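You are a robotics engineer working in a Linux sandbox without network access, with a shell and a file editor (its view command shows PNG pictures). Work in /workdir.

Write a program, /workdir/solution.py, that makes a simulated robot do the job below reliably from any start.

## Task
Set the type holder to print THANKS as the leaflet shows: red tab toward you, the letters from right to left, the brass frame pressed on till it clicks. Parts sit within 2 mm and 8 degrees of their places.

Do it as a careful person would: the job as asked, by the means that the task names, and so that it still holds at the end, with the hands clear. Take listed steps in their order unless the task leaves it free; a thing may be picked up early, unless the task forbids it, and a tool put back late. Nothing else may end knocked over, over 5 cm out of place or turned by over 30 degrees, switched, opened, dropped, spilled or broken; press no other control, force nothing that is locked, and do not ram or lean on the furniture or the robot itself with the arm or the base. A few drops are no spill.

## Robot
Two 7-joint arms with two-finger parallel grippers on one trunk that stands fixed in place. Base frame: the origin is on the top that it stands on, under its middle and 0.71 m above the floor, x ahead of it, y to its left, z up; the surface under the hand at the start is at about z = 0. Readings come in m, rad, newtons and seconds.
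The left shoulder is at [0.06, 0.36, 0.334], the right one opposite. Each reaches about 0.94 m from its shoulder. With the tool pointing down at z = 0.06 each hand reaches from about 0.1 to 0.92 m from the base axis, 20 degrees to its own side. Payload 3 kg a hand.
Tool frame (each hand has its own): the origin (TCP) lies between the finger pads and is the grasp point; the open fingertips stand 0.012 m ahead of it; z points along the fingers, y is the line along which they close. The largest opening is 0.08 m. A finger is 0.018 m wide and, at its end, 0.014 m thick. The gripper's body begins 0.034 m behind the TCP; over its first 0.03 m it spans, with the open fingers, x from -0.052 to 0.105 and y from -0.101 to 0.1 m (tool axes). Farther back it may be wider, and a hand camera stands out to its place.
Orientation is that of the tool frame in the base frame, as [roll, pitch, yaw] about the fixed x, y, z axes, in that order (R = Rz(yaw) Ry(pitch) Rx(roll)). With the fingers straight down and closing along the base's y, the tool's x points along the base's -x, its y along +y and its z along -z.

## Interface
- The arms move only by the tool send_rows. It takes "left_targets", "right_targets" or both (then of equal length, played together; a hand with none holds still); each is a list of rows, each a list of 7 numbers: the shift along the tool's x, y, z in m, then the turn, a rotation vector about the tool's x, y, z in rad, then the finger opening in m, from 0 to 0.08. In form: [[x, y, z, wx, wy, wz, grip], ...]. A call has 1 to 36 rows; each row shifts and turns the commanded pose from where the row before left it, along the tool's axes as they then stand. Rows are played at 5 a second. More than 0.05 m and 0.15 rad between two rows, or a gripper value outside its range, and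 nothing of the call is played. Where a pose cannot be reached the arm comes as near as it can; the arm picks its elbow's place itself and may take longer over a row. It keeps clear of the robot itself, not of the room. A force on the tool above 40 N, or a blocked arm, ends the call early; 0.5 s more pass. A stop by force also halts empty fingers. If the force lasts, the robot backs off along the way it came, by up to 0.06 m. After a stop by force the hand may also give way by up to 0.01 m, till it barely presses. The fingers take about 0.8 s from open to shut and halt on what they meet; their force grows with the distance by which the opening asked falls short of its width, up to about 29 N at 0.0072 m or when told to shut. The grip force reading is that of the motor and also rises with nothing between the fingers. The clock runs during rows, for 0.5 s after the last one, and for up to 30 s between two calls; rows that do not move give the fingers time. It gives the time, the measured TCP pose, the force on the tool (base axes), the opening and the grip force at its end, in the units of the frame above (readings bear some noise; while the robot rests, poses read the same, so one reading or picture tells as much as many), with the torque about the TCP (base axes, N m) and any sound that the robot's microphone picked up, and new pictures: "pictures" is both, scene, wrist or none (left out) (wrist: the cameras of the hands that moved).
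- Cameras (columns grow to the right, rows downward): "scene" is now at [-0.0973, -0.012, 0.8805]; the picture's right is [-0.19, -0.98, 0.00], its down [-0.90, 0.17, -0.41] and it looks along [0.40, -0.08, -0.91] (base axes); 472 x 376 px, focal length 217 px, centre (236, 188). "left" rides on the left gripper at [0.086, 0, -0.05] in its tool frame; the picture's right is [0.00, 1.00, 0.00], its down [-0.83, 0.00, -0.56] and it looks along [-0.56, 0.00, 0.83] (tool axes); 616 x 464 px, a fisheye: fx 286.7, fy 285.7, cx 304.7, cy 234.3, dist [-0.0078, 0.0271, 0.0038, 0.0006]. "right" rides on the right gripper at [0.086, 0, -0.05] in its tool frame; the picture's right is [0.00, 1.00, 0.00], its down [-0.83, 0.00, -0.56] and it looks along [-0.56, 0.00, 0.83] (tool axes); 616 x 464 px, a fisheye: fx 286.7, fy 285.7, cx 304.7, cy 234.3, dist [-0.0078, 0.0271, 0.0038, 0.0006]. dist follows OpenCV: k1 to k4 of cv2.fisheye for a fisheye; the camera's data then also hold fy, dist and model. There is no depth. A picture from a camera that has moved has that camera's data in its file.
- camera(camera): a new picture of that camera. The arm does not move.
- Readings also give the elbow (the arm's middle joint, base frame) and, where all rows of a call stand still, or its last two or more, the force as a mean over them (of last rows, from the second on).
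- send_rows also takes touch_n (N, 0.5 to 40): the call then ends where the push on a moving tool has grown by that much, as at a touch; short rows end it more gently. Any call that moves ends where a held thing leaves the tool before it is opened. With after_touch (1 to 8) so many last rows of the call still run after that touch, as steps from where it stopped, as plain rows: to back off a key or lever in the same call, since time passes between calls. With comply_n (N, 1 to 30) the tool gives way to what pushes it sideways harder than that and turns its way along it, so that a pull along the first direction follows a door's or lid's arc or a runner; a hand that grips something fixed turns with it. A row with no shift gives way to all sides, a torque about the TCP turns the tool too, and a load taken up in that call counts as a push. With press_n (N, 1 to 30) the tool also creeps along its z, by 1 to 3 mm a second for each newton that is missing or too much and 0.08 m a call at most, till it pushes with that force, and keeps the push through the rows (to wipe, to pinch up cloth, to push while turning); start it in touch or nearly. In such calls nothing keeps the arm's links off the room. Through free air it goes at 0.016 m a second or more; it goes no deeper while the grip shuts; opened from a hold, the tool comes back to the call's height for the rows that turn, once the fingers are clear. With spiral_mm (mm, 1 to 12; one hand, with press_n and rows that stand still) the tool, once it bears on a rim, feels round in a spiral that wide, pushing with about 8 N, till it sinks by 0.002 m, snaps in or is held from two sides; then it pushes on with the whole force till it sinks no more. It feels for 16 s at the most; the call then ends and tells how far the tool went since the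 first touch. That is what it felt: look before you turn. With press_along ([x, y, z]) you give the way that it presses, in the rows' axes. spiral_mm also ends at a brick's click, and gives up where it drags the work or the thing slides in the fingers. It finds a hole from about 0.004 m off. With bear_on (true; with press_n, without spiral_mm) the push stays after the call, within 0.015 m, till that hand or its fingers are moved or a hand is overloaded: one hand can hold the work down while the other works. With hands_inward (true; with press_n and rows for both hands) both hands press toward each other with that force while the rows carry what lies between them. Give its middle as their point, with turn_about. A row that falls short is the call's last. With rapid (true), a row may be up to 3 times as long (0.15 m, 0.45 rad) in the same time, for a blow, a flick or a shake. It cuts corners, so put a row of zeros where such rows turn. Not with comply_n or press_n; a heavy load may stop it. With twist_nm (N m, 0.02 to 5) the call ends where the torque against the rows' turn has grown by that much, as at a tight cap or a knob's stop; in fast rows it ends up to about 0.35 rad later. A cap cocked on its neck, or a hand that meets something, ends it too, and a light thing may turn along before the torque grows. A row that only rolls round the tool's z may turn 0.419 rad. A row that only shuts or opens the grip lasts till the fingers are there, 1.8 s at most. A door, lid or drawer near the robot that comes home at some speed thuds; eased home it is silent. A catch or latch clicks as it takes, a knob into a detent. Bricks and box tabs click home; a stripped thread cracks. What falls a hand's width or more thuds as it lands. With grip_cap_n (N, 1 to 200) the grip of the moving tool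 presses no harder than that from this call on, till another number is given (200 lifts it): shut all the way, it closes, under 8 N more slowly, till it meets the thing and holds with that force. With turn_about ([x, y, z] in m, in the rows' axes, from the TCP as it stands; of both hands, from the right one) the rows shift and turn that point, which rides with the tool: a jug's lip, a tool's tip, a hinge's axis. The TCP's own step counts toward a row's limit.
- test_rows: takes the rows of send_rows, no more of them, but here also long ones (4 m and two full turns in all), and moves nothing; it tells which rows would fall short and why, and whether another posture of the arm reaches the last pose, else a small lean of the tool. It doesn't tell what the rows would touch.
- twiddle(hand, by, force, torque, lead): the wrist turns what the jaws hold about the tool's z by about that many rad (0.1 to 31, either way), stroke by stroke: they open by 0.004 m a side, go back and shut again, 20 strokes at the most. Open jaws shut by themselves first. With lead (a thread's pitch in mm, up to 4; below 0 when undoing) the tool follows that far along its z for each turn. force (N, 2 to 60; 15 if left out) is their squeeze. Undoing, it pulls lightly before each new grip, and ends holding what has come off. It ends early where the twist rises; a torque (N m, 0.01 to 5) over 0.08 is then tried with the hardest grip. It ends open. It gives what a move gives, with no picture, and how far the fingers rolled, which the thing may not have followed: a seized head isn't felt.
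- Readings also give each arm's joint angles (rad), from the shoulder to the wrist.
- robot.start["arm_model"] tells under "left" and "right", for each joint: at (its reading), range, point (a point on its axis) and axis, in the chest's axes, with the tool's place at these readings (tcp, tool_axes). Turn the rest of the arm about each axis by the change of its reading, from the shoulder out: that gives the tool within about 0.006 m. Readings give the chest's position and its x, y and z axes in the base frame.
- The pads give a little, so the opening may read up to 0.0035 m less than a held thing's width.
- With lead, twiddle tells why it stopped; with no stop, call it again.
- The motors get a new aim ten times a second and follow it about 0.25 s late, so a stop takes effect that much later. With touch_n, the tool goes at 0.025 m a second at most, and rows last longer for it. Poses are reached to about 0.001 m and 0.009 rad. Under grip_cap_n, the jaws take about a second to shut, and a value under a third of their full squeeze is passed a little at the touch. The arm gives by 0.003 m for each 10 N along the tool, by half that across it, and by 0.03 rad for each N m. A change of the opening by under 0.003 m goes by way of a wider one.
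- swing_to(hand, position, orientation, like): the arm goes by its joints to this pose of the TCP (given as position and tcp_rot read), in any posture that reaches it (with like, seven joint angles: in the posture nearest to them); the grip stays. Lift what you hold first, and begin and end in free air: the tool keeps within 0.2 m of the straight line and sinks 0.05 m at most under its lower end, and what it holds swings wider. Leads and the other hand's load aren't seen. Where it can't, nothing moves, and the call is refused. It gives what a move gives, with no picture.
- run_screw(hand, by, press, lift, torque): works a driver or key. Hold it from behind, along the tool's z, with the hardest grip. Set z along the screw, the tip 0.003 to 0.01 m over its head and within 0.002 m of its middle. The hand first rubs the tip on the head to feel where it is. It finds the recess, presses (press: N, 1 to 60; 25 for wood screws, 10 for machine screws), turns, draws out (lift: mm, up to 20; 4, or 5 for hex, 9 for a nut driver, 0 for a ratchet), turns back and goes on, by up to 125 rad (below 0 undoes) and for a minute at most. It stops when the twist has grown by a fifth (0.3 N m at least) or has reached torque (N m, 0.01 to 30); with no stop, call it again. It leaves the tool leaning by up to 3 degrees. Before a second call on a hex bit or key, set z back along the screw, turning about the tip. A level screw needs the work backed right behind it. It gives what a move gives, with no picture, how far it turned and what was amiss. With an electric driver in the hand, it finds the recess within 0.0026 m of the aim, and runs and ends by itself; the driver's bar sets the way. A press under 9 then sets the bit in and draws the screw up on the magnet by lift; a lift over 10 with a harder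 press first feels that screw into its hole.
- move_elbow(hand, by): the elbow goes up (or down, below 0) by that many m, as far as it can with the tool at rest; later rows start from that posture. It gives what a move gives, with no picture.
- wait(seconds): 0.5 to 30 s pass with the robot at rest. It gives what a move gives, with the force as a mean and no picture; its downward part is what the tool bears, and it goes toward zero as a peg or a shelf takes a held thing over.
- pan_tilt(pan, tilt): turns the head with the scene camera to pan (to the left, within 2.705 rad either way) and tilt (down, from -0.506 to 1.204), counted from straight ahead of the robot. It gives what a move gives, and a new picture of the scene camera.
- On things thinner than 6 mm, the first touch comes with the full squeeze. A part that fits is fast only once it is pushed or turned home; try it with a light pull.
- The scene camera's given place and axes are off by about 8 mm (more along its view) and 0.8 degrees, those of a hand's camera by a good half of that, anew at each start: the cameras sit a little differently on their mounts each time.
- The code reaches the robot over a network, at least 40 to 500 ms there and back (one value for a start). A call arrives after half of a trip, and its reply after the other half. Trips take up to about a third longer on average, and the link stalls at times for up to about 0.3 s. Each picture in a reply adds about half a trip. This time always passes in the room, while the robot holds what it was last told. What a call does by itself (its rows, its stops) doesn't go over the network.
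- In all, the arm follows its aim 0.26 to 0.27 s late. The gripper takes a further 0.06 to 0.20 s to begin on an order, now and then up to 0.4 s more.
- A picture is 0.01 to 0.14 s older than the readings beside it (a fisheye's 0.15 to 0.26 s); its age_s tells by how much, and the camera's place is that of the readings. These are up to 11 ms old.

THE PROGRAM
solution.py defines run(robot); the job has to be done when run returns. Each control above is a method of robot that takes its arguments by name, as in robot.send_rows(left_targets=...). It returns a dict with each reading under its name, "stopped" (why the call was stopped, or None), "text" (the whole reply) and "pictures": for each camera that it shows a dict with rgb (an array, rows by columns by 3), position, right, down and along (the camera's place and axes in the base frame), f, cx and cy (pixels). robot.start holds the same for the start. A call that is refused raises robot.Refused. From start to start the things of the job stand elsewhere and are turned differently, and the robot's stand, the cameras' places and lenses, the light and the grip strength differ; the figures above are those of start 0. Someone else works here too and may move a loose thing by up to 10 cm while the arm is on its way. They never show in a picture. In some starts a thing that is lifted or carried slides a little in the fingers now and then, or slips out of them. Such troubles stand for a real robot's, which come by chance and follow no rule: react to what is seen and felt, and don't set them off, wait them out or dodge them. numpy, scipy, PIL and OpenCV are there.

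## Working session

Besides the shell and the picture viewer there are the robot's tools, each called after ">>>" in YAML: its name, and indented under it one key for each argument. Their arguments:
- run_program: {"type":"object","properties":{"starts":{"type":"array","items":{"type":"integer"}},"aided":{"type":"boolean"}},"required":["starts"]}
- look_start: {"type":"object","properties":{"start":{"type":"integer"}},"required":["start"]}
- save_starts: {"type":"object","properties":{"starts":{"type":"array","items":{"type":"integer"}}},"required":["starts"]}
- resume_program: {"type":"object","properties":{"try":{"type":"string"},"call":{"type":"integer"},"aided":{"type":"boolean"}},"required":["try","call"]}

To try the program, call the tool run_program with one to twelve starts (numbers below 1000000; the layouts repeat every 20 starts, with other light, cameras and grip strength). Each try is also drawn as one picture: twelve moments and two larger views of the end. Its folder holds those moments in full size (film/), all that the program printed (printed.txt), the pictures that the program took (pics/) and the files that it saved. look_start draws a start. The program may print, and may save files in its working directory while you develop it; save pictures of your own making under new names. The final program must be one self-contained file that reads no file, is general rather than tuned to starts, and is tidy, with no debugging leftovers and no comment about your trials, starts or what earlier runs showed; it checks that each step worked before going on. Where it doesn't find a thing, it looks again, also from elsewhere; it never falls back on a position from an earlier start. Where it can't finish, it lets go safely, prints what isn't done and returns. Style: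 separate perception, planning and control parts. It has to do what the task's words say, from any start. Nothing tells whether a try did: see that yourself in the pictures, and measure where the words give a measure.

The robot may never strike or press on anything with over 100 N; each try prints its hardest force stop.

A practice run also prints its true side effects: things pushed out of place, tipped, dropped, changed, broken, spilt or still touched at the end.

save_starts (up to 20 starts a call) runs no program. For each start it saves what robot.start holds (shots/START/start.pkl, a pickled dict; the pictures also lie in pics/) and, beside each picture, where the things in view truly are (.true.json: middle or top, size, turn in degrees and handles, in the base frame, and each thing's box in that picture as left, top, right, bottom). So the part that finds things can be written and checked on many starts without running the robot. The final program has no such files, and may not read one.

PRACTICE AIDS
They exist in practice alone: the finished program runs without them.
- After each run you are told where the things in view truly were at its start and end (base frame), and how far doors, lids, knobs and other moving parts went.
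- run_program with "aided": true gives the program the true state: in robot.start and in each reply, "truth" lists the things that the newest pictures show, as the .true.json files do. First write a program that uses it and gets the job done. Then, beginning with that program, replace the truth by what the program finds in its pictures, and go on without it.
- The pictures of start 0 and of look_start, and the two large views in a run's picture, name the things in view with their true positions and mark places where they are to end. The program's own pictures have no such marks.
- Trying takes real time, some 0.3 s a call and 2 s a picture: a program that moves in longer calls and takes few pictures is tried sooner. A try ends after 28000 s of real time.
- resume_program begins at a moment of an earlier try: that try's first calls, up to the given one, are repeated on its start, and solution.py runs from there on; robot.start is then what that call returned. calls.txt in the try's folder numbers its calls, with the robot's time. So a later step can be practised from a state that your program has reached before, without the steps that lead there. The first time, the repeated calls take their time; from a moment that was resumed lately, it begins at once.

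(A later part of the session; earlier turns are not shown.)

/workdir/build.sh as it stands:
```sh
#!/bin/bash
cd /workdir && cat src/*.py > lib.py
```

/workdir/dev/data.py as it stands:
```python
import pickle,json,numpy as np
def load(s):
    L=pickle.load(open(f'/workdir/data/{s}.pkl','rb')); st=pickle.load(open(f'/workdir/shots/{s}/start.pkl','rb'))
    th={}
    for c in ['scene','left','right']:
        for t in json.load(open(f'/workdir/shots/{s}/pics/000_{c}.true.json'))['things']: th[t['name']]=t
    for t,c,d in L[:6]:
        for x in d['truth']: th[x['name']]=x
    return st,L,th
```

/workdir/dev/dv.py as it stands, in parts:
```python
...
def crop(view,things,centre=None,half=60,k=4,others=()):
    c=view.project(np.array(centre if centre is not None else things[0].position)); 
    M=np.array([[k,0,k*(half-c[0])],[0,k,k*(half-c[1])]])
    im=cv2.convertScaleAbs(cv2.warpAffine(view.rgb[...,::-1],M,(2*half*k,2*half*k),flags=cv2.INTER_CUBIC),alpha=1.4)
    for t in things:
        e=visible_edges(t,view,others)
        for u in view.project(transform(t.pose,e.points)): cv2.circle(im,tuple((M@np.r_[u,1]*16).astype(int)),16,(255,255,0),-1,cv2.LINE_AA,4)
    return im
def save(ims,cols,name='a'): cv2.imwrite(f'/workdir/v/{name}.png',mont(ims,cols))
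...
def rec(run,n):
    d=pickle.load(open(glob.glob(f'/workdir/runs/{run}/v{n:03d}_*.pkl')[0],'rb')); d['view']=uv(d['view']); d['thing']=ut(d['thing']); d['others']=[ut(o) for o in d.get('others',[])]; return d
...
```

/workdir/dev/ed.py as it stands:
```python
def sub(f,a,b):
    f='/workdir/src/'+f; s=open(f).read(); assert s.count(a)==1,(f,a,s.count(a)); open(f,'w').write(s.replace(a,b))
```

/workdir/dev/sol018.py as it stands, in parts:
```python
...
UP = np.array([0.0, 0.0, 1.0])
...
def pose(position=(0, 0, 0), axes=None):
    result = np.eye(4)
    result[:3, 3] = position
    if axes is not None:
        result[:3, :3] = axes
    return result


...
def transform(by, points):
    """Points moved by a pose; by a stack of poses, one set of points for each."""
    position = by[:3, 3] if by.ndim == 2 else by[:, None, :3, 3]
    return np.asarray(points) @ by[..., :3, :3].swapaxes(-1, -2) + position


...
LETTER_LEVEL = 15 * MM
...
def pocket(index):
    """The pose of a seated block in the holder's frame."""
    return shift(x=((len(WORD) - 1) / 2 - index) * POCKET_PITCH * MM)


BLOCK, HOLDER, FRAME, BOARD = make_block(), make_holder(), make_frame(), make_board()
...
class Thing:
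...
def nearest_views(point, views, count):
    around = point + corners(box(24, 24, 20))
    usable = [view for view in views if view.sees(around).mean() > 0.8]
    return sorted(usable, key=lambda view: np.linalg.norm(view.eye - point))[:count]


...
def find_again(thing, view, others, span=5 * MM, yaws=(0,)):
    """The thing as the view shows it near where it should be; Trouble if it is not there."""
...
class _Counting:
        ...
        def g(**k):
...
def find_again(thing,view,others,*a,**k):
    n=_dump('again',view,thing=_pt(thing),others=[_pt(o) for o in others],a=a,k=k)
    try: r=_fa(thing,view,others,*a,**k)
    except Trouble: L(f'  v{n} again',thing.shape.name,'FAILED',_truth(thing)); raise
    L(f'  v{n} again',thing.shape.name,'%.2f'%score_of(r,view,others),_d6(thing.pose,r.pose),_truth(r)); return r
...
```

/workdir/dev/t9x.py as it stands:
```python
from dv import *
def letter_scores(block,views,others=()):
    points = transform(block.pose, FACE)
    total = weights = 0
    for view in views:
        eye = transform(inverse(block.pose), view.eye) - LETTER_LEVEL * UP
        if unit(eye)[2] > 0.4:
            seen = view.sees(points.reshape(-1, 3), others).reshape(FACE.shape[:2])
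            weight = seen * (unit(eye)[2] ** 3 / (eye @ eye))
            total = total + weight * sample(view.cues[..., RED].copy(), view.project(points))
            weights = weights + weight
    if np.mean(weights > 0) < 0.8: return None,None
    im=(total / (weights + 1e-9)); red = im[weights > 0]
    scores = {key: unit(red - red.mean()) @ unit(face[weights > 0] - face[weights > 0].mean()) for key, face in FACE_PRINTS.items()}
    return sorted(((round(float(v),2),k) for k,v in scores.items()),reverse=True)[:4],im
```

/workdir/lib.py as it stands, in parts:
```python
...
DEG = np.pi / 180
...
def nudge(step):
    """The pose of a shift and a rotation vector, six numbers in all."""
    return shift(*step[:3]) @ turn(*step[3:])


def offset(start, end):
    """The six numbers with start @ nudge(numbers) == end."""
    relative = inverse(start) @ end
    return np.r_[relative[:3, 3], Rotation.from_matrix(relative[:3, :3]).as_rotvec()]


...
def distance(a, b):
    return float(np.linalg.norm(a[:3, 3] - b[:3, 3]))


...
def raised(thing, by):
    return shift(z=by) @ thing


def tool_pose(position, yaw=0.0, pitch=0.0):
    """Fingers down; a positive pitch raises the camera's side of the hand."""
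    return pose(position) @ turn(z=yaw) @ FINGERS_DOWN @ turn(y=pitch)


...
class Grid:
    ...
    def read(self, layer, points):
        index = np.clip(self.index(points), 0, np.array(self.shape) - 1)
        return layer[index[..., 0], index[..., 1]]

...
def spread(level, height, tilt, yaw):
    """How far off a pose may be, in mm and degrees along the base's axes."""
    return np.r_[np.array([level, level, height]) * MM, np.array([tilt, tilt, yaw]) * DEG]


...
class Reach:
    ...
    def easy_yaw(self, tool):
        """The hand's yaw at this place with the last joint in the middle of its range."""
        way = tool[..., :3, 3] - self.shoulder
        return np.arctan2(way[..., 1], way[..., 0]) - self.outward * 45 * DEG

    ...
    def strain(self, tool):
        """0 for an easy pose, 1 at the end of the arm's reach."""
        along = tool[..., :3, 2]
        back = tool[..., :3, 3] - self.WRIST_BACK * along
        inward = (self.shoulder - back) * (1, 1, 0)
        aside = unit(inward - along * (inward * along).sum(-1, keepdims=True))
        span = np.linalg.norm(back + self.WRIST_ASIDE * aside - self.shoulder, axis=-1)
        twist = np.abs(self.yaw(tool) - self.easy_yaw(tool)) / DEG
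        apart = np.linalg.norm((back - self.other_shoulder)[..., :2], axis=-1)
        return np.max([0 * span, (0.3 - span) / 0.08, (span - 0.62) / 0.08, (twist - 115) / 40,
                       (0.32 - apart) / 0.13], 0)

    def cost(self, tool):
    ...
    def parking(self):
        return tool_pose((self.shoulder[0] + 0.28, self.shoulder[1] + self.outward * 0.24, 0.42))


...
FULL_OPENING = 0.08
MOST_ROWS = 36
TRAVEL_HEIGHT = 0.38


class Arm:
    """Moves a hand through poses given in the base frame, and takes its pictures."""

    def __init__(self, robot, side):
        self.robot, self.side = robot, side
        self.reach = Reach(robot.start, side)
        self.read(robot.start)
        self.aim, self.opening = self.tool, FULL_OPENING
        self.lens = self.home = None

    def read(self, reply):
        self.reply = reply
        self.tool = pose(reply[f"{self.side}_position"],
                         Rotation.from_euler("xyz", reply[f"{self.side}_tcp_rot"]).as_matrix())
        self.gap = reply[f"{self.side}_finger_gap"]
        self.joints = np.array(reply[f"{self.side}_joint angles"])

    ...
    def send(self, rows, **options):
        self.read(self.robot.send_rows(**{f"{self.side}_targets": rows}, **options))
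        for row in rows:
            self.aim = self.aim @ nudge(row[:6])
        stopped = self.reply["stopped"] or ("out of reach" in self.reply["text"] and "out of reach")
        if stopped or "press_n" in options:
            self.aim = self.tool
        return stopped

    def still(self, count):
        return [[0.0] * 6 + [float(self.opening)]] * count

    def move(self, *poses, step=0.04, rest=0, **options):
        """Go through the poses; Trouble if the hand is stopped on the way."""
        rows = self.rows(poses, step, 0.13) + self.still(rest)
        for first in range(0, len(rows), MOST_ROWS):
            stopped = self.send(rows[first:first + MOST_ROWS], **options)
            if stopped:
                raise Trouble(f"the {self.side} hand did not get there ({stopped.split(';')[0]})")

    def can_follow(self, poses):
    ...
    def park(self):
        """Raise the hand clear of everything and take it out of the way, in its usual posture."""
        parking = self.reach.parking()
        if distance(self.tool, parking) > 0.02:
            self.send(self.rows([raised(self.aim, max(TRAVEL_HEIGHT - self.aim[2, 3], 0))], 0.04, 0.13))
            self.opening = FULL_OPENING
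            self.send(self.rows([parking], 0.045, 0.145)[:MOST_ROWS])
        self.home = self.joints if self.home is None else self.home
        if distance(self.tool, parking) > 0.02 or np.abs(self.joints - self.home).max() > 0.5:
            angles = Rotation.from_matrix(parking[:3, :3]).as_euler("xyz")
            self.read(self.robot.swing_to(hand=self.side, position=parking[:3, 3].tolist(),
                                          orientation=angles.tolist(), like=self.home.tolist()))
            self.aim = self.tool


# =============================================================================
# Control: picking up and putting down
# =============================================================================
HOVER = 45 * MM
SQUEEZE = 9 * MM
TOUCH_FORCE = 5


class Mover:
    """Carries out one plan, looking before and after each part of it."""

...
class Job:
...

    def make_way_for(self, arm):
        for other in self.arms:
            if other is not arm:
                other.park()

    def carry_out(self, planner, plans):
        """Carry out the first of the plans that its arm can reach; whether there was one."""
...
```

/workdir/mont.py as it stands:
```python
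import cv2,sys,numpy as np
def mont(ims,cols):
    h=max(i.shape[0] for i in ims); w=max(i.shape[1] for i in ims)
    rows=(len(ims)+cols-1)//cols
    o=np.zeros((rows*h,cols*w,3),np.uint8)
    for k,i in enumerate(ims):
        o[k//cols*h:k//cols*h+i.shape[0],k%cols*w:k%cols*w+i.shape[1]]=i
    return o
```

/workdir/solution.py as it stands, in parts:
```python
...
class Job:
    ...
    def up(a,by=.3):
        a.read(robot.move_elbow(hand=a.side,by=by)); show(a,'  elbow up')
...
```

```bash
cd /workdir && export OMP_NUM_THREADS=1 && python - <<'EOF'
import sys; sys.path[:0]=['dev']
from ed import sub
sub('k_control.py','''TRAVEL_HEIGHT = 0.38
''','''TRAVEL_HEIGHT = 0.38
OUT_OF_REACH = "out of reach"
# Joint angles at the parking pose from which the elbow stays up on the way to the board.
HOME_POSTURE = np.array([0, -44, -33, 138, -21, 81, -20]) * DEG
''')
sub('k_control.py','''        self.aim, self.opening = self.tool, FULL_OPENING
        self.lens = self.home = None
''','''        self.aim = self.asked = self.tool
        self.opening, self.lens = FULL_OPENING, None
''')
sub('k_control.py','''        self.read(self.robot.send_rows(**{f"{self.side}_targets": rows}, **options))
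        for row in rows:
            self.aim = self.aim @ nudge(row[:6])
        stopped = self.reply["stopped"] or ("out of reach" in self.reply["text"] and "out of reach")
        if stopped or "press_n" in options:
            self.aim = self.tool
        return stopped
''','''        """Play the rows; why the hand did not get to their end, or None."""
        self.read(self.robot.send_rows(**{f"{self.side}_targets": rows}, **options))
        self.asked = functools.reduce(np.matmul, [nudge(row[:6]) for row in rows], self.aim)
        missed = (np.abs(offset(self.asked, self.tool)) > spread(3, 3, 1.5, 1.5)).any()
        stopped = self.reply["stopped"] or (OUT_OF_REACH if missed and OUT_OF_REACH in self.reply["text"] else None)
        self.aim = self.tool if stopped or "press_n" in options else self.asked
        return stopped
''')
sub('k_control.py','''    def move(self, *poses, step=0.04, rest=0, **options):
        """Go through the poses; Trouble if the hand is stopped on the way."""
        rows = self.rows(poses, step, 0.13) + self.still(rest)
        for first in range(0, len(rows), MOST_ROWS):
            stopped = self.send(rows[first:first + MOST_ROWS], **options)
            if stopped:
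''','''    def move(self, *poses, step=0.04):
        """Go through the poses; Trouble if the hand is stopped on the way."""
        rows = self.rows(poses, step, 0.13)
        for first in range(0, len(rows), MOST_ROWS):
            stopped = self.send(rows[first:first + MOST_ROWS])
            if stopped == OUT_OF_REACH:
                self.read(self.robot.move_elbow(hand=self.side, by=0.4))
                self.aim = self.tool
                stopped = self.send(self.rows([self.asked], step, 0.13)[:MOST_ROWS])
            if stopped:
''')
sub('k_control.py','''        parking = self.reach.parking()
        if distance(self.tool, parking) > 0.02:
            self.send(self.rows([raised(self.aim, max(TRAVEL_HEIGHT - self.aim[2, 3], 0))], 0.04, 0.13))
            self.opening = FULL_OPENING
            self.send(self.rows([parking], 0.045, 0.145)[:MOST_ROWS])
        self.home = self.joints if self.home is None else self.home
        if distance(self.tool, parking) > 0.02 or np.abs(self.joints - self.home).max() > 0.5:
            angles = Rotation.from_matrix(parking[:3, :3]).as_euler("xyz")
            self.read(self.robot.swing_to(hand=self.side, position=parking[:3, 3].tolist(),
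                                          orientation=angles.tolist(), like=self.home.tolist()))
            self.aim = self.tool
''','''        parking = self.reach.parking()
        if distance(self.tool, parking) > 0.02:
            self.rise()
            self.opening = FULL_OPENING
            self.send(self.rows([parking], 0.045, 0.145)[:MOST_ROWS])
        if distance(self.tool, parking) > 0.02 or np.abs(self.joints - HOME_POSTURE).max() > 15 * DEG:
            angles = Rotation.from_matrix(parking[:3, :3]).as_euler("xyz")
            self.read(self.robot.swing_to(hand=self.side, position=parking[:3, 3].tolist(),
                                          orientation=angles.tolist(), like=HOME_POSTURE.tolist()))
            self.aim = self.tool

    def rise(self):
        """Go straight up to the travel height; where the joints do not allow it, ease the wrist too."""
        top = raised(self.aim, TRAVEL_HEIGHT - self.aim[2, 3])
        for target in (top, tool_pose(top[:3, 3], self.reach.easy_yaw(top))):
            if self.tool[2, 3] < TRAVEL_HEIGHT - 0.03:
                self.send(self.rows([target], 0.04, 0.13)[:MOST_ROWS])

    def unwind(self):
        """Start afresh from the parking pose once the shoulder has wound itself up."""
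        if abs(self.joints[2]) > 55 * DEG:
            self.park()
''')
sub('i_reach.py','''        return np.max([0 * span, (0.3 - span) / 0.08, (span - 0.62) / 0.08, (twist - 115) / 40,
                       (0.32 - apart) / 0.13], 0)
''','''        return np.max([0 * span, (0.3 - span) / 0.08, (span - 0.62) / 0.08, (twist - 105) / 35,
                       (0.32 - apart) / 0.13, (0.2 - back[..., 0]) / 0.15], 0)
''')
sub('n_job.py','''    def make_way_for(self, arm):
        for other in self.arms:
            if other is not arm:
                other.park()
''','''    def make_way_for(self, arm):
        for other in self.arms:
            if other is not arm:
                other.park()
        arm.unwind()
''')
EOF
grep -n "rest=\|\.move(.*_n" src/*.py; ./build.sh; cat lib.py > solution.py && cat >> solution.py <<'EOF'

def run(robot):
    arms={s:Arm(robot,s) for s in ('right','left')}
    def show(a,tag):
        r=a.reply; t=[l for l in r.get('text','').split('\n') if 'reach' in l]
        print(f"{tag:30s} t{r['time_s']:.0f} q",np.round(np.degrees(a.joints)).astype(int).tolist(),'elbow',np.round(r[a.side+'_elbow'],2).tolist(),'z%.2f'%a.tool[2,3],[x[60:150] for x in t])
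    _s=Arm.send
    def send(a,*x,**k):
        r=_s(a,*x,**k)
        if r: show(a,'   STOP '+r)
        return r
    Arm.send=send
    def go(a,x,y,yaw,p=0,z=.11):
        t=tool_pose((x,y,z),yaw*DEG,p*DEG); ps=[t]
        if a.tool[2,3]>.3: ps=[tool_pose((x,y,.42),yaw*DEG,p*DEG),t]
        ok=a.can_follow(ps)
        try: a.move(*ps)
        except Trouble as e: print(e)
        show(a,f'{a.side} {x} {y} y{yaw} p{p} {ok}')
    for a in arms.values(): a.park(); show(a,'park')
    a=arms['right']
    for yaw in (254,238,100,-35):
        go(a,.331,.013,yaw,-10); go(a,.31,.15,90,-10); a.park(); show(a,'park')
    go(a,.48,-.03,170,15,.15); go(a,.31,.15,90,-10); go(a,.4,.26,15); go(a,.31,.22,90); go(a,.22,.11,90); a.park(); show(a,'park')
    a=arms['left']
    for yaw in (-254,-238,-100,35):
        go(a,.331,-.013,yaw,-10); go(a,.31,-.15,-90,-10); a.park(); show(a,'park')
    go(a,.34,.26,-120,-29); go(a,.18,-.03,-210,56); a.unwind(); show(a,'unwound')
EOF
```

```text
(no output)
```

>>> run_program:
  starts: [5]
  aided: true

```text
start 5: the program ran to its end; ended at 254 s after 81 calls; force stops 0; side effects: none; picture: runs/020_start5/film.png
truly, at the start (base frame, m): type holder middle [0.306, 0.18, 0.023], turned -97.0 degrees; letter t block middle [0.287, 0.048, 0.026], turned -34.0 degrees; letter h block middle [0.426, -0.014, 0.026], turned -61.0 degrees; letter a block middle [0.505, 0.019, 0.01], turned 89.0 degrees; letter n block middle [0.501, 0.145, 0.014], turned 64.0 degrees; letter k block middle [0.515, -0.028, 0.012], turned -106.0 degrees; letter s block middle [0.398, 0.264, 0.014], turned 14.0 degrees; brass frame middle [0.223, 0.11, 0.02], turned -90.0 degrees; flask lid middle [0.767, -0.038, 0.147], turned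 -90.0 degrees; long grey twin marker cap middle [0.363, 0.427, 0.012], turned -88.0 degrees; sketching pencil guard middle [0.373, 0.409, 0.004], turned -90.0 degrees; charcoal pencil guard middle [0.369, 0.443, 0.004], turned -88.0 degrees; long red twin marker cap middle [0.362, 0.434, 0.005], turned -88.0 degrees; blue gel pen cap middle [0.35, 0.416, 0.009], turned -89.0 degrees; long fine liner cap middle [0.361, 0.401, 0.005], turned -90.0 degrees; long black twin marker cap middle [0.362, 0.381, 0.004], turned -90.0 degrees
truly, at the end (base frame, m): type holder middle [0.306, 0.18, 0.023], turned -97.0 degrees; letter t block middle [0.287, 0.048, 0.026], turned -34.0 degrees; letter h block middle [0.426, -0.014, 0.026], turned -61.0 degrees; letter a block middle [0.505, 0.019, 0.01], turned 89.0 degrees; letter n block middle [0.501, 0.145, 0.014], turned 64.0 degrees; letter k block middle [0.515, -0.028, 0.012], turned -106.0 degrees; letter s block middle [0.398, 0.264, 0.014], turned 14.0 degrees; brass frame middle [0.223, 0.11, 0.02], turned -90.0 degrees; scribble pad middle [0.275, -0.185, 0.005], turned -94.0 degrees; stamp work board middle [0.335, 0.11, 0.006], turned -90.0 degrees; letter e block middle [0.38, 0.14, 0.026], turned -90.0 degrees; letter l block middle [0.443, 0.08, 0.026], turned -90.0 degrees; phone stand middle [0.452, -0.123, 0.037], turned -114.0 degrees; rollerball cap middle [0.304, 0.308, 0.005], turned 12.0 degrees; frosted gel pen cap middle [0.369, 0.287, 0.004], turned -102.0 degrees; brush pen cap middle [0.271, 0.336, 0.005], turned -137.0 degrees
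truly, parts that move: pen button slides from 0 (shut) to 5 (open) mm: -0 at the start, -0 to -0 on the way, -0 at the end
t 0.331 0.013 y-35 p-10 True t95 q [18, 13, 35, 143, -35, 31, 119] elbow [0.18, -0.27, 0.63] z0.11 []
right 0.31 0.15 y90 p-10 True  t100 q [5, 38, 55, 126, -52, 32, 7] elbow [0.28, -0.27, 0.55] z0.11 []
park                           t113 q [0, -42, -31, 138, -21, 80, -21] elbow [-0.1, -0.4, 0.61] z0.42 []
right 0.48 -0.03 y170 p15 True t121 q [56, 12, -18, 137, -19, 23, -113] elbow [0.16, -0.25, 0.62] z0.15 []
right 0.31 0.15 y90 p-10 True  t125 q [73, 21, -8, 129, 20, 22, -43] elbow [0.13, -0.18, 0.6] z0.11 []
right 0.4 0.26 y15 p0 True     t128 q [82, 47, -26, 87, 24, 52, 33] elbow [0.13, -0.09, 0.5] z0.11 []
right 0.31 0.22 y90 p0 True    t132 q [79, 32, -13, 109, 10, 40, -30] elbow [0.12, -0.13, 0.56] z0.11 []
right 0.22 0.11 y90 p0 True    t134 q [87, 15, -15, 138, 8, 28, -25] elbow [0.09, -0.2, 0.62] z0.11 []
park                           t143 q [0, -42, -31, 138, -21, 80, -21] elbow [-0.1, -0.4, 0.62] z0.42 []
left 0.331 -0.013 y-254 p-10 True t154 q [97, 17, -40, 138, 12, 39, -208] elbow [0.1, 0.2, 0.62] z0.11 []
left 0.31 -0.15 y-90 p-10 True t160 q [114, 34, -49, 125, 56, 34, -66] elbow [0.03, 0.13, 0.57] z0.11 []
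park                           t173 q [0, -42, -31, 138, -21, 80, -21] elbow [-0.1, 0.4, 0.62] z0.42 []
left 0.331 -0.013 y-238 p-10 True t184 q [92, 16, -37, 138, 14, 40, -194] elbow [0.1, 0.21, 0.62] z0.11 []
left 0.31 -0.15 y-90 p-10 True t189 q [112, 32, -47, 126, 54, 32, -65] elbow [0.04, 0.14, 0.57] z0.11 []
park                           t201 q [0, -42, -31, 138, -21, 80, -21] elbow [-0.1, 0.4, 0.62] z0.42 []
left 0.331 -0.013 y-100 p-10 True t208 q [52, 10, 3, 148, 23, 16, -67] elbow [0.14, 0.25, 0.63] z0.11 []
left 0.31 -0.15 y-90 p-10 True t210 q [67, 22, -3, 129, 15, 21, -39] elbow [0.14, 0.19, 0.6] z0.11 []
park                           t218 q [0, -42, -31, 138, -21, 80, -21] elbow [-0.1, 0.4, 0.62] z0.42 []
left 0.331 -0.013 y35 p-10 True t225 q [20, 13, 33, 143, -35, 31, 118] elbow [0.17, 0.27, 0.63] z0.11 []
left 0.31 -0.15 y-90 p-10 True t230 q [7, 37, 53, 126, -50, 30, 6] elbow [0.28, 0.27, 0.56] z0.11 []
park                           t243 q [0, -42, -31, 138, -21, 80, -21] elbow [-0.1, 0.4, 0.62] z0.42 []
left 0.34 0.26 y-120 p-29 True t249 q [80, -29, -84, 168, -8, 31, -113] elbow [0.12, 0.52, 0.62] z0.11 []
left 0.18 -0.03 y-210 p56 True t254 q [86, 6, -1, 157, -114, 48, -18] elbow [0.07, 0.25, 0.64] z0.11 []
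unwound                        t254 q [86, 6, -1, 157, -114, 48, -18] elbow [0.07, 0.25, 0.64] z0.11 []
```

```bash
cd /workdir && cut -c1-200 runs/020_start5/printed.txt
```

```text
park                           t5 q [0, -42, -32, 138, -21, 80, -21] elbow [-0.1, -0.41, 0.61] z0.42 []
park                           t10 q [0, -42, -31, 138, -21, 80, -21] elbow [-0.1, 0.4, 0.61] z0.42 []
right 0.331 0.013 y254 p-10 True t22 q [99, 18, -43, 139, 14, 39, -209] elbow [0.09, -0.2, 0.62] z0.11 []
right 0.31 0.15 y90 p-10 True  t28 q [117, 35, -52, 125, 59, 36, -68] elbow [0.02, -0.13, 0.56] z0.11 []
park                           t43 q [-1, -41, -31, 138, -20, 80, -21] elbow [-0.1, -0.4, 0.62] z0.42 []
right 0.331 0.013 y238 p-10 True t54 q [93, 17, -37, 138, 15, 40, -194] elbow [0.1, -0.21, 0.62] z0.11 []
right 0.31 0.15 y90 p-10 True  t59 q [112, 32, -47, 126, 55, 33, -65] elbow [0.03, -0.13, 0.57] z0.11 []
park                           t71 q [0, -42, -31, 138, -21, 80, -21] elbow [-0.1, -0.4, 0.62] z0.42 []
right 0.331 0.013 y100 p-10 True t78 q [51, 10, 4, 149, 23, 16, -67] elbow [0.14, -0.25, 0.63] z0.11 []
right 0.31 0.15 y90 p-10 True  t80 q [67, 22, -3, 129, 15, 21, -39] elbow [0.14, -0.19, 0.6] z0.11 []
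park                           t88 q [0, -42, -31, 138, -21, 80, -21] elbow [-0.1, -0.4, 0.62] z0.42 []
right 0.331 0.013 y-35 p-10 True t95 q [18, 13, 35, 143, -35, 31, 119] elbow [0.18, -0.27, 0.63] z0.11 []
right 0.31 0.15 y90 p-10 True  t100 q [5, 38, 55, 126, -52, 32, 7] elbow [0.28, -0.27, 0.55] z0.11 []
park                           t113 q [0, -42, -31, 138, -21, 80, -21] elbow [-0.1, -0.4, 0.61] z0.42 []
right 0.48 -0.03 y170 p15 True t121 q [56, 12, -18, 137, -19, 23, -113] elbow [0.16, -0.25, 0.62] z0.15 []
right 0.31 0.15 y90 p-10 True  t125 q [73, 21, -8, 129, 20, 22, -43] elbow [0.13, -0.18, 0.6] z0.11 []
right 0.4 0.26 y15 p0 True     t128 q [82, 47, -26, 87, 24, 52, 33] elbow [0.13, -0.09, 0.5] z0.11 []
right 0.31 0.22 y90 p0 True    t132 q [79, 32, -13, 109, 10, 40, -30] elbow [0.12, -0.13, 0.56] z0.11 []
right 0.22 0.11 y90 p0 True    t134 q [87, 15, -15, 138, 8, 28, -25] elbow [0.09, -0.2, 0.62] z0.11 []
park                           t143 q [0, -42, -31, 138, -21, 80, -21] elbow [-0.1, -0.4, 0.62] z0.42 []
left 0.331 -0.013 y-254 p-10 True t154 q [97, 17, -40, 138, 12, 39, -208] elbow [0.1, 0.2, 0.62] z0.11 []
left 0.31 -0.15 y-90 p-10 True t160 q [114, 34, -49, 125, 56, 34, -66] elbow [0.03, 0.13, 0.57] z0.11 []
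park                           t173 q [0, -42, -31, 138, -21, 80, -21] elbow [-0.1, 0.4, 0.62] z0.42 []
left 0.331 -0.013 y-238 p-10 True t184 q [92, 16, -37, 138, 14, 40, -194] elbow [0.1, 0.21, 0.62] z0.11 []
left 0.31 -0.15 y-90 p-10 True t189 q [112, 32, -47, 126, 54, 32, -65] elbow [0.04, 0.14, 0.57] z0.11 []
park                           t201 q [0, -42, -31, 138, -21, 80, -21] elbow [-0.1, 0.4, 0.62] z0.42 []
left 0.331 -0.013 y-100 p-10 True t208 q [52, 10, 3, 148, 23, 16, -67] elbow [0.14, 0.25, 0.63] z0.11 []
left 0.31 -0.15 y-90 p-10 True t210 q [67, 22, -3, 129, 15, 21, -39] elbow [0.14, 0.19, 0.6] z0.11 []
park                           t218 q [0, -42, -31, 138, -21, 80, -21] elbow [-0.1, 0.4, 0.62] z0.42 []
left 0.331 -0.013 y35 p-10 True t225 q [20, 13, 33, 143, -35, 31, 118] elbow [0.17, 0.27, 0.63] z0.11 []
left 0.31 -0.15 y-90 p-10 True t230 q [7, 37, 53, 126, -50, 30, 6] elbow [0.28, 0.27, 0.56] z0.11 []
park                           t243 q [0, -42, -31, 138, -21, 80, -21] elbow [-0.1, 0.4, 0.62] z0.42 []
left 0.34 0.26 y-120 p-29 True t249 q [80, -29, -84, 168, -8, 31, -113] elbow [0.12, 0.52, 0.62] z0.11 []
left 0.18 -0.03 y-210 p56 True t254 q [86, 6, -1, 157, -114, 48, -18] elbow [0.07, 0.25, 0.64] z0.11 []
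unwound                        t254 q [86, 6, -1, 157, -114, 48, -18] elbow [0.07, 0.25, 0.64] z0.11 []
```

```bash
cd /workdir && export OMP_NUM_THREADS=1 && cat > dev/t13.py <<'EOF'
from dv import *
from t9x import letter_scores
ims=[]
for run,n,i in (('018_start1',31,3),):
    d=rec(run,n); v=d['view']; H=find_again(d['thing'],v,d['others'],*d['a'],**d['k']); g=Thing(BLOCK,H.pose@pocket(i))
    print(len(nearest_views(transform(g.pose,LETTER_LEVEL*UP),[v],4)), letter_scores(g,[v],d['others'][1:])[0])
    ims+= [crop(v,[H,g],g.position,half=80,k=3), crop(v,[],g.position,half=80,k=3)]
save(ims,2)
EOF
python dev/t13.py
```

```text
1 [(0.65, ('N', 2)), (0.65, ('N', 0)), (0.57, ('H', 2)), (0.57, ('H', 0))]
```

View /workdir/v/a.png

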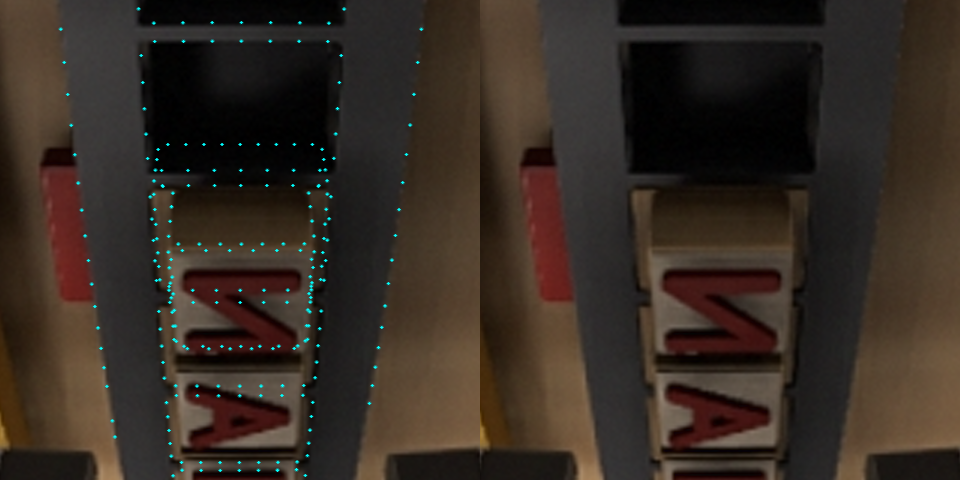

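```bash
cd /workdir && ls && wc -l src/*.py && cat build.sh mk.sh lg.sh
```

```text
build.sh
data
dev
last.sh
lg.sh
lib.py
mk.sh
mont.py
pics
runs
shots
solution.py
src
start0
tab.py
v
  130 src/a_geometry.py
  190 src/b_models.py
  177 src/c_views.py
  125 src/d_fitting.py
  152 src/e_search.py
   48 src/f_stereo.py
  111 src/g_blocks.py
  182 src/h_scene.py
   46 src/hh_tracking.py
   66 src/i_reach.py
  340 src/j_planning.py
  130 src/k_control.py
  168 src/l_handling.py
   71 src/m_survey.py
  172 src/n_job.py
 2108 total
#!/bin/bash
cd /workdir && cat src/*.py > lib.py
#!/bin/bash
cd /workdir && ./build.sh && cat lib.py dev/hook_log.py > solution.py && python -c "import solution" && rm -f log.txt
#!/bin/bash
# compact log view
sed 's/the force on the tool changed by as much as was asked.*F/TOUCH F/; s/stopped in row/row/; s/; the comm[a-z ]*//; s/tool went since the first touch/went/; s/it sank and bears again, or is held from two sides/sank/; s/send_rows //; s/np.float64//; s/-0\.0\([],]\)/0\1/g; s/ 0\.0\([],]\)/ 0\1/g; s/\[0\.0,/[0,/g; s/, /,/g' /workdir/runs/$1/log.txt | grep -v swing_to | cut -c1-${2:-200}
```

```bash
cd /workdir && cat src/k_control.py src/l_handling.py
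```

```text
# =============================================================================
# Control: one arm
# =============================================================================
FULL_OPENING = 0.08
MOST_ROWS = 36
TRAVEL_HEIGHT = 0.38
OUT_OF_REACH = "out of reach"
# Joint angles at the parking pose from which the elbow stays up on the way to the board.
HOME_POSTURE = np.array([0, -44, -33, 138, -21, 81, -20]) * DEG


class Arm:
    """Moves a hand through poses given in the base frame, and takes its pictures."""

    def __init__(self, robot, side):
        self.robot, self.side = robot, side
        self.reach = Reach(robot.start, side)
        self.read(robot.start)
        self.aim = self.asked = self.tool
        self.opening, self.lens = FULL_OPENING, None

    def read(self, reply):
        self.reply = reply
        self.tool = pose(reply[f"{self.side}_position"],
                         Rotation.from_euler("xyz", reply[f"{self.side}_tcp_rot"]).as_matrix())
        self.gap = reply[f"{self.side}_finger_gap"]
        self.joints = np.array(reply[f"{self.side}_joint angles"])

    def rows(self, poses, step, angle):
        """Rows through the poses, with a still row at each corner."""
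        rows, last = [], self.aim
        for target in poses:
            rows += [[0.0] * 6] * bool(rows)
            for stage in self.reach.stages(last, target, step, angle):
                rows.append(offset(last, stage).tolist())
                last = stage
        return [row + [float(self.opening)] for row in rows]

    def send(self, rows, **options):
        """Play the rows; why the hand did not get to their end, or None."""
        self.read(self.robot.send_rows(**{f"{self.side}_targets": rows}, **options))
        self.asked = functools.reduce(np.matmul, [nudge(row[:6]) for row in rows], self.aim)
        missed = (np.abs(offset(self.asked, self.tool)) > spread(3, 3, 1.5, 1.5)).any()
        stopped = self.reply["stopped"] or (OUT_OF_REACH if missed and OUT_OF_REACH in self.reply["text"] else None)
        self.aim = self.tool if stopped or "press_n" in options else self.asked
        return stopped

    def still(self, count):
        return [[0.0] * 6 + [float(self.opening)]] * count

    def move(self, *poses, step=0.04):
        """Go through the poses; Trouble if the hand is stopped on the way."""
        rows = self.rows(poses, step, 0.13)
        for first in range(0, len(rows), MOST_ROWS):
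            stopped = self.send(rows[first:first + MOST_ROWS])
            if stopped == OUT_OF_REACH:
                self.read(self.robot.move_elbow(hand=self.side, by=0.4))
                self.aim = self.tool
                stopped = self.send(self.rows([self.asked], step, 0.13)[:MOST_ROWS])
            if stopped:
                raise Trouble(f"the {self.side} hand did not get there ({stopped.split(';')[0]})")

    def can_follow(self, poses):
        rows = self.rows(poses, 0.2, 0.8)
        rows = [row for row in rows if any(row[:6])] or rows
        try:
            reply = self.robot.test_rows(**{f"{self.side}_targets": rows})
        except self.robot.Refused:
            return False
        return "fall short" not in reply["text"]

    def look(self, *poses):
        """Go through the poses, come to rest and take a picture."""
        if poses:
            self.move(*poses)
        self.send(self.still(2), pictures="wrist")
        if distance(self.aim, self.tool) > 2.5 * MM:
            self.aim = self.tool
        picture = self.reply["pictures"][self.side]
        self.lens = self.lens or Lens(picture, self.tool)
        return View(self.lens, picture["rgb"], self.tool, self.gap)

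    def grip(self, opening):
        self.opening = min(opening, FULL_OPENING)
        self.send(self.still(2))

    def settle(self, target, tolerance, tries=3):
        """Correct the aim till the hand's reading is at the target."""
        for _ in range(tries):
            miss = offset(self.tool, target)
            if np.linalg.norm(miss[:3]) < tolerance and np.linalg.norm(miss[3:]) < 0.5 * DEG:
                break
            self.move(self.aim @ nudge(miss))

    def feel_toward(self, target, force, step):
        """Go slowly to the target; whether something was touched before."""
        step = max(step, distance(self.aim, target) / (MOST_ROWS - 1))
        return bool(self.send(self.rows([target], step, 0.05), touch_n=force))

    def press(self, force, **options):
        """Push straight down with this force; whether a click was heard."""
        self.send(self.still(4), press_n=force, press_along=(-self.aim[2, :3]).tolist(), **options)
        return any(sound in str(self.reply.get("heard")) for sound in ("snap", "click"))

    def park(self):
        """Raise the hand clear of everything and take it out of the way, in its usual posture."""
        parking = self.reach.parking()
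        if distance(self.tool, parking) > 0.02:
            self.rise()
            self.opening = FULL_OPENING
            self.send(self.rows([parking], 0.045, 0.145)[:MOST_ROWS])
        if distance(self.tool, parking) > 0.02 or np.abs(self.joints - HOME_POSTURE).max() > 15 * DEG:
            angles = Rotation.from_matrix(parking[:3, :3]).as_euler("xyz")
            self.read(self.robot.swing_to(hand=self.side, position=parking[:3, 3].tolist(),
                                          orientation=angles.tolist(), like=HOME_POSTURE.tolist()))
            self.aim = self.tool

    def rise(self):
        """Go straight up to the travel height; where the joints do not allow it, ease the wrist too."""
        top = raised(self.aim, TRAVEL_HEIGHT - self.aim[2, 3])
        for target in (top, tool_pose(top[:3, 3], self.reach.easy_yaw(top))):
            if self.tool[2, 3] < TRAVEL_HEIGHT - 0.03:
                self.send(self.rows([target], 0.04, 0.13)[:MOST_ROWS])

    def unwind(self):
        """Start afresh from the parking pose once the shoulder has wound itself up."""
        if abs(self.joints[2]) > 55 * DEG:
            self.park()


# =============================================================================
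# Control: picking up and putting down
# =============================================================================
HOVER = 45 * MM
SQUEEZE = 9 * MM
TOUCH_FORCE = 5


class Mover:
    """Carries out one plan, looking before and after each part of it."""

    def __init__(self, scene, terrain, plan):
        self.scene, self.terrain, self.plan = scene, terrain, plan
        self.arm, self.thing, self.grips = plan.arm, plan.thing, plan.grips
        self.held = self.taken_at = self.trying = None

    def route(self, end):
        return self.terrain.route(self.arm.reach, self.arm.aim, end, self.grips.opening, self.held)

    def tool_for(self, thing_pose):
        return thing_pose @ inverse(self.held.pose)

    def can_reach(self, *tools):
        """Whether the arm can go down to these poses, one after the other."""
        poses = [self.arm.aim]
        for tool in tools:
            poses += self.terrain.route(self.arm.reach, poses[-1], backed_off(tool, HOVER), self.grips.opening)
            poses += [tool, raised(tool, HOVER)]
        return self.arm.can_follow(poses[1:])

    @property
    def is_holding(self):
        return self.held is not None and self.arm.gap > self.grips.width - 3.5 * MM

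    def check_grip(self):
        if not self.is_holding or self.arm.gap > self.grips.opening - 4 * MM:
            raise Trouble(f"the {self.thing.shape.name} is not held as it should be")

    def pick_up(self):
        """Take the thing; False if a closer look at it calls for a new plan."""
        arm, thing, hold = self.arm, self.thing, self.plan.hold
        arm.opening, self.trying = self.grips.opening, thing.pose @ hold
        view, others = arm.look(*self.route(backed_off(self.trying, HOVER))), self.scene.near(thing)
        self.trying = None
        seen = find_again(thing, view, others)
        read = reread(seen, view, others)
        if read.letter != thing.letter or seat_error(read, thing.pose, read.letter in HALF_TURN_LETTERS) > 4 * MM:
            self.scene.replace(thing, read)
            return False
        target = self.trying = seen.pose @ hold
        arm.move(backed_off(target, 28 * MM))
        arm.settle(backed_off(target, 28 * MM), 1.2 * MM)
        if arm.feel_toward(arm.aim @ inverse(arm.tool) @ target, TOUCH_FORCE, 5 * MM):
            raise Trouble(f"the fingers met something beside the {thing.shape.name}")
        arm.settle(target, MM, 2)
        arm.grip(self.grips.width - SQUEEZE)
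        self.taken_at = arm.tool
        self.held = seen.at(inverse(hold @ nudge(offset(target, arm.tool) * (1, 0, 1, 0, 1, 0))))
        self.check_grip()
        arm.move(raised(arm.aim, HOVER), step=0.015)
        self.check_grip()
        self.trying = None
        return True

    def let_go(self):
        """Open the fingers and draw back."""
        self.arm.grip(self.grips.opening)
        self.held = None
        self.arm.move(backed_off(self.arm.aim, HOVER), step=0.02)

    def set_down(self):
        """Put the thing on the board and see where it comes to rest."""
        tool = self.tool_for(self.plan.goal)
        self.arm.move(*self.route(raised(tool, HOVER)))
        self.check_grip()
        self.arm.move(raised(tool, 8 * MM), step=0.02)
        self.arm.feel_toward(raised(tool, -5 * MM), 2.5, MM)
        self.let_go()
        view, expected = self.arm.look(), self.thing.at(self.plan.rest)
        others = self.scene.near(expected, self.thing)
        seen = find_again(expected, view, others, 12 * MM, range(-18, 19, 6))
        self.scene.replace(self.thing, reread(seen, view, others))

    def put_back(self):
        """After trouble: leave what is still held where it came from, else below the hand."""
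        arm = self.arm
        if self.is_holding and distance(arm.tool, self.taken_at) > 5 * MM:
            with contextlib.suppress(Trouble):
                arm.move(raised(arm.aim, 30 * MM))
                arm.move(*self.route(raised(self.taken_at, HOVER)))
                arm.move(raised(self.taken_at, 8 * MM), step=0.02)
        if self.is_holding:
            arm.feel_toward(raised(arm.aim, self.taken_at[2, 3] - arm.aim[2, 3] - 15 * MM), 2.5, MM)
        if self.held:
            self.let_go()

    def aim_at_seat(self, seat, outlook):
        """From the outlook, see the holder and the held thing together; the tool's pose for the seat."""
        scene = self.scene
        view = self.arm.look(*self.route(outlook @ self.tool_for(scene.holder.pose @ seat)))
        self.check_grip()
        self.held = find_held(self.held, view)
        others = [self.held.at(view.tool @ self.held.pose), *scene.seated, *scene.near(scene.holder, self.thing)]
        scene.holder = find_again(scene.holder, view, others, yaws=(-3, 0, 3))
        return self.tool_for(scene.holder.pose @ seat)

    def press_in(self, tool, free_height, force):
        """Line up just above the seat and press down; whether a click was heard."""
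        arm, above = self.arm, raised(tool, free_height)
        arm.move(raised(tool, arm.aim[2, 3] - tool[2, 3]), above, step=0.02)
        arm.settle(above, 0.4 * MM, 4)
        return arm.press(force, spiral_mm=3)

    def insert_block(self):
        arm, scene, index = self.arm, self.scene, WORD.index(self.thing.letter)
        seat = inverse(scene.holder.pose) @ self.plan.goal
        for _ in range(3):
            tool = self.aim_at_seat(seat, shift(z=36 * MM))
            self.press_in(tool, POCKET_DEPTH + 3 * MM, 10)
            if arm.tool[2, 3] - tool[2, 3] < 3 * MM:
                break
            arm.move(raised(arm.aim, 25 * MM), step=0.01)
        else:
            raise Trouble(f"the {WORD[index]} does not go into its pocket")
        self.let_go()
        view = arm.look()
        others = scene.near(scene.holder, self.thing) + scene.seated
        placed_block = self.thing.at(scene.holder.pose @ seat)
        scene.holder = find_again(scene.holder, view, [placed_block, *others], yaws=(-3, 0, 3))
        block = pocket_block(scene.holder, index, [view], others)
        if not (block and is_seated(block, scene.holder, index)):
            raise Trouble(f"the {WORD[index]} does not sit in its pocket")
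        scene.blocks.remove(self.thing)
        scene.filled.add(index)

    def press_frame_on(self):
        arm, scene = self.arm, self.scene
        seat = inverse(scene.holder.pose) @ self.plan.goal
        sides = [shift(*side * scene.holder.pose[:2, 1], 42 * MM) for side in (-75 * MM, 75 * MM)]
        outlook = min(sides, key=lambda side: arm.reach.strain(side @ self.tool_for(self.plan.goal)))
        for _ in range(3):
            tool = self.aim_at_seat(seat, outlook)
            clicked = self.press_in(tool, 18 * MM, 14)
            if not clicked and arm.tool[2, 3] - tool[2, 3] < 8 * MM:
                clicked = arm.press(25)
            if clicked or arm.tool[2, 3] - tool[2, 3] < MM:
                break
            arm.move(raised(tool, 42 * MM), step=0.01)
        else:
            raise Trouble("the frame does not click on")
        self.let_go()
        view = arm.look()
        seen = find_again(self.thing.at(scene.holder.pose @ seat), view, scene.seated)
        scene.frame = seen if clicked else fit(seen, [view], LOOSE, scene.seated)
        if not frame_is_on(scene.frame, scene.holder):
            raise Trouble("the frame does not sit on the holder")

    def carry_out(self):
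        if not self.pick_up():
            return
        if not self.plan.is_final:
            self.set_down()
        elif self.thing.shape is BLOCK:
            self.insert_block()
        else:
            self.press_frame_on()
```

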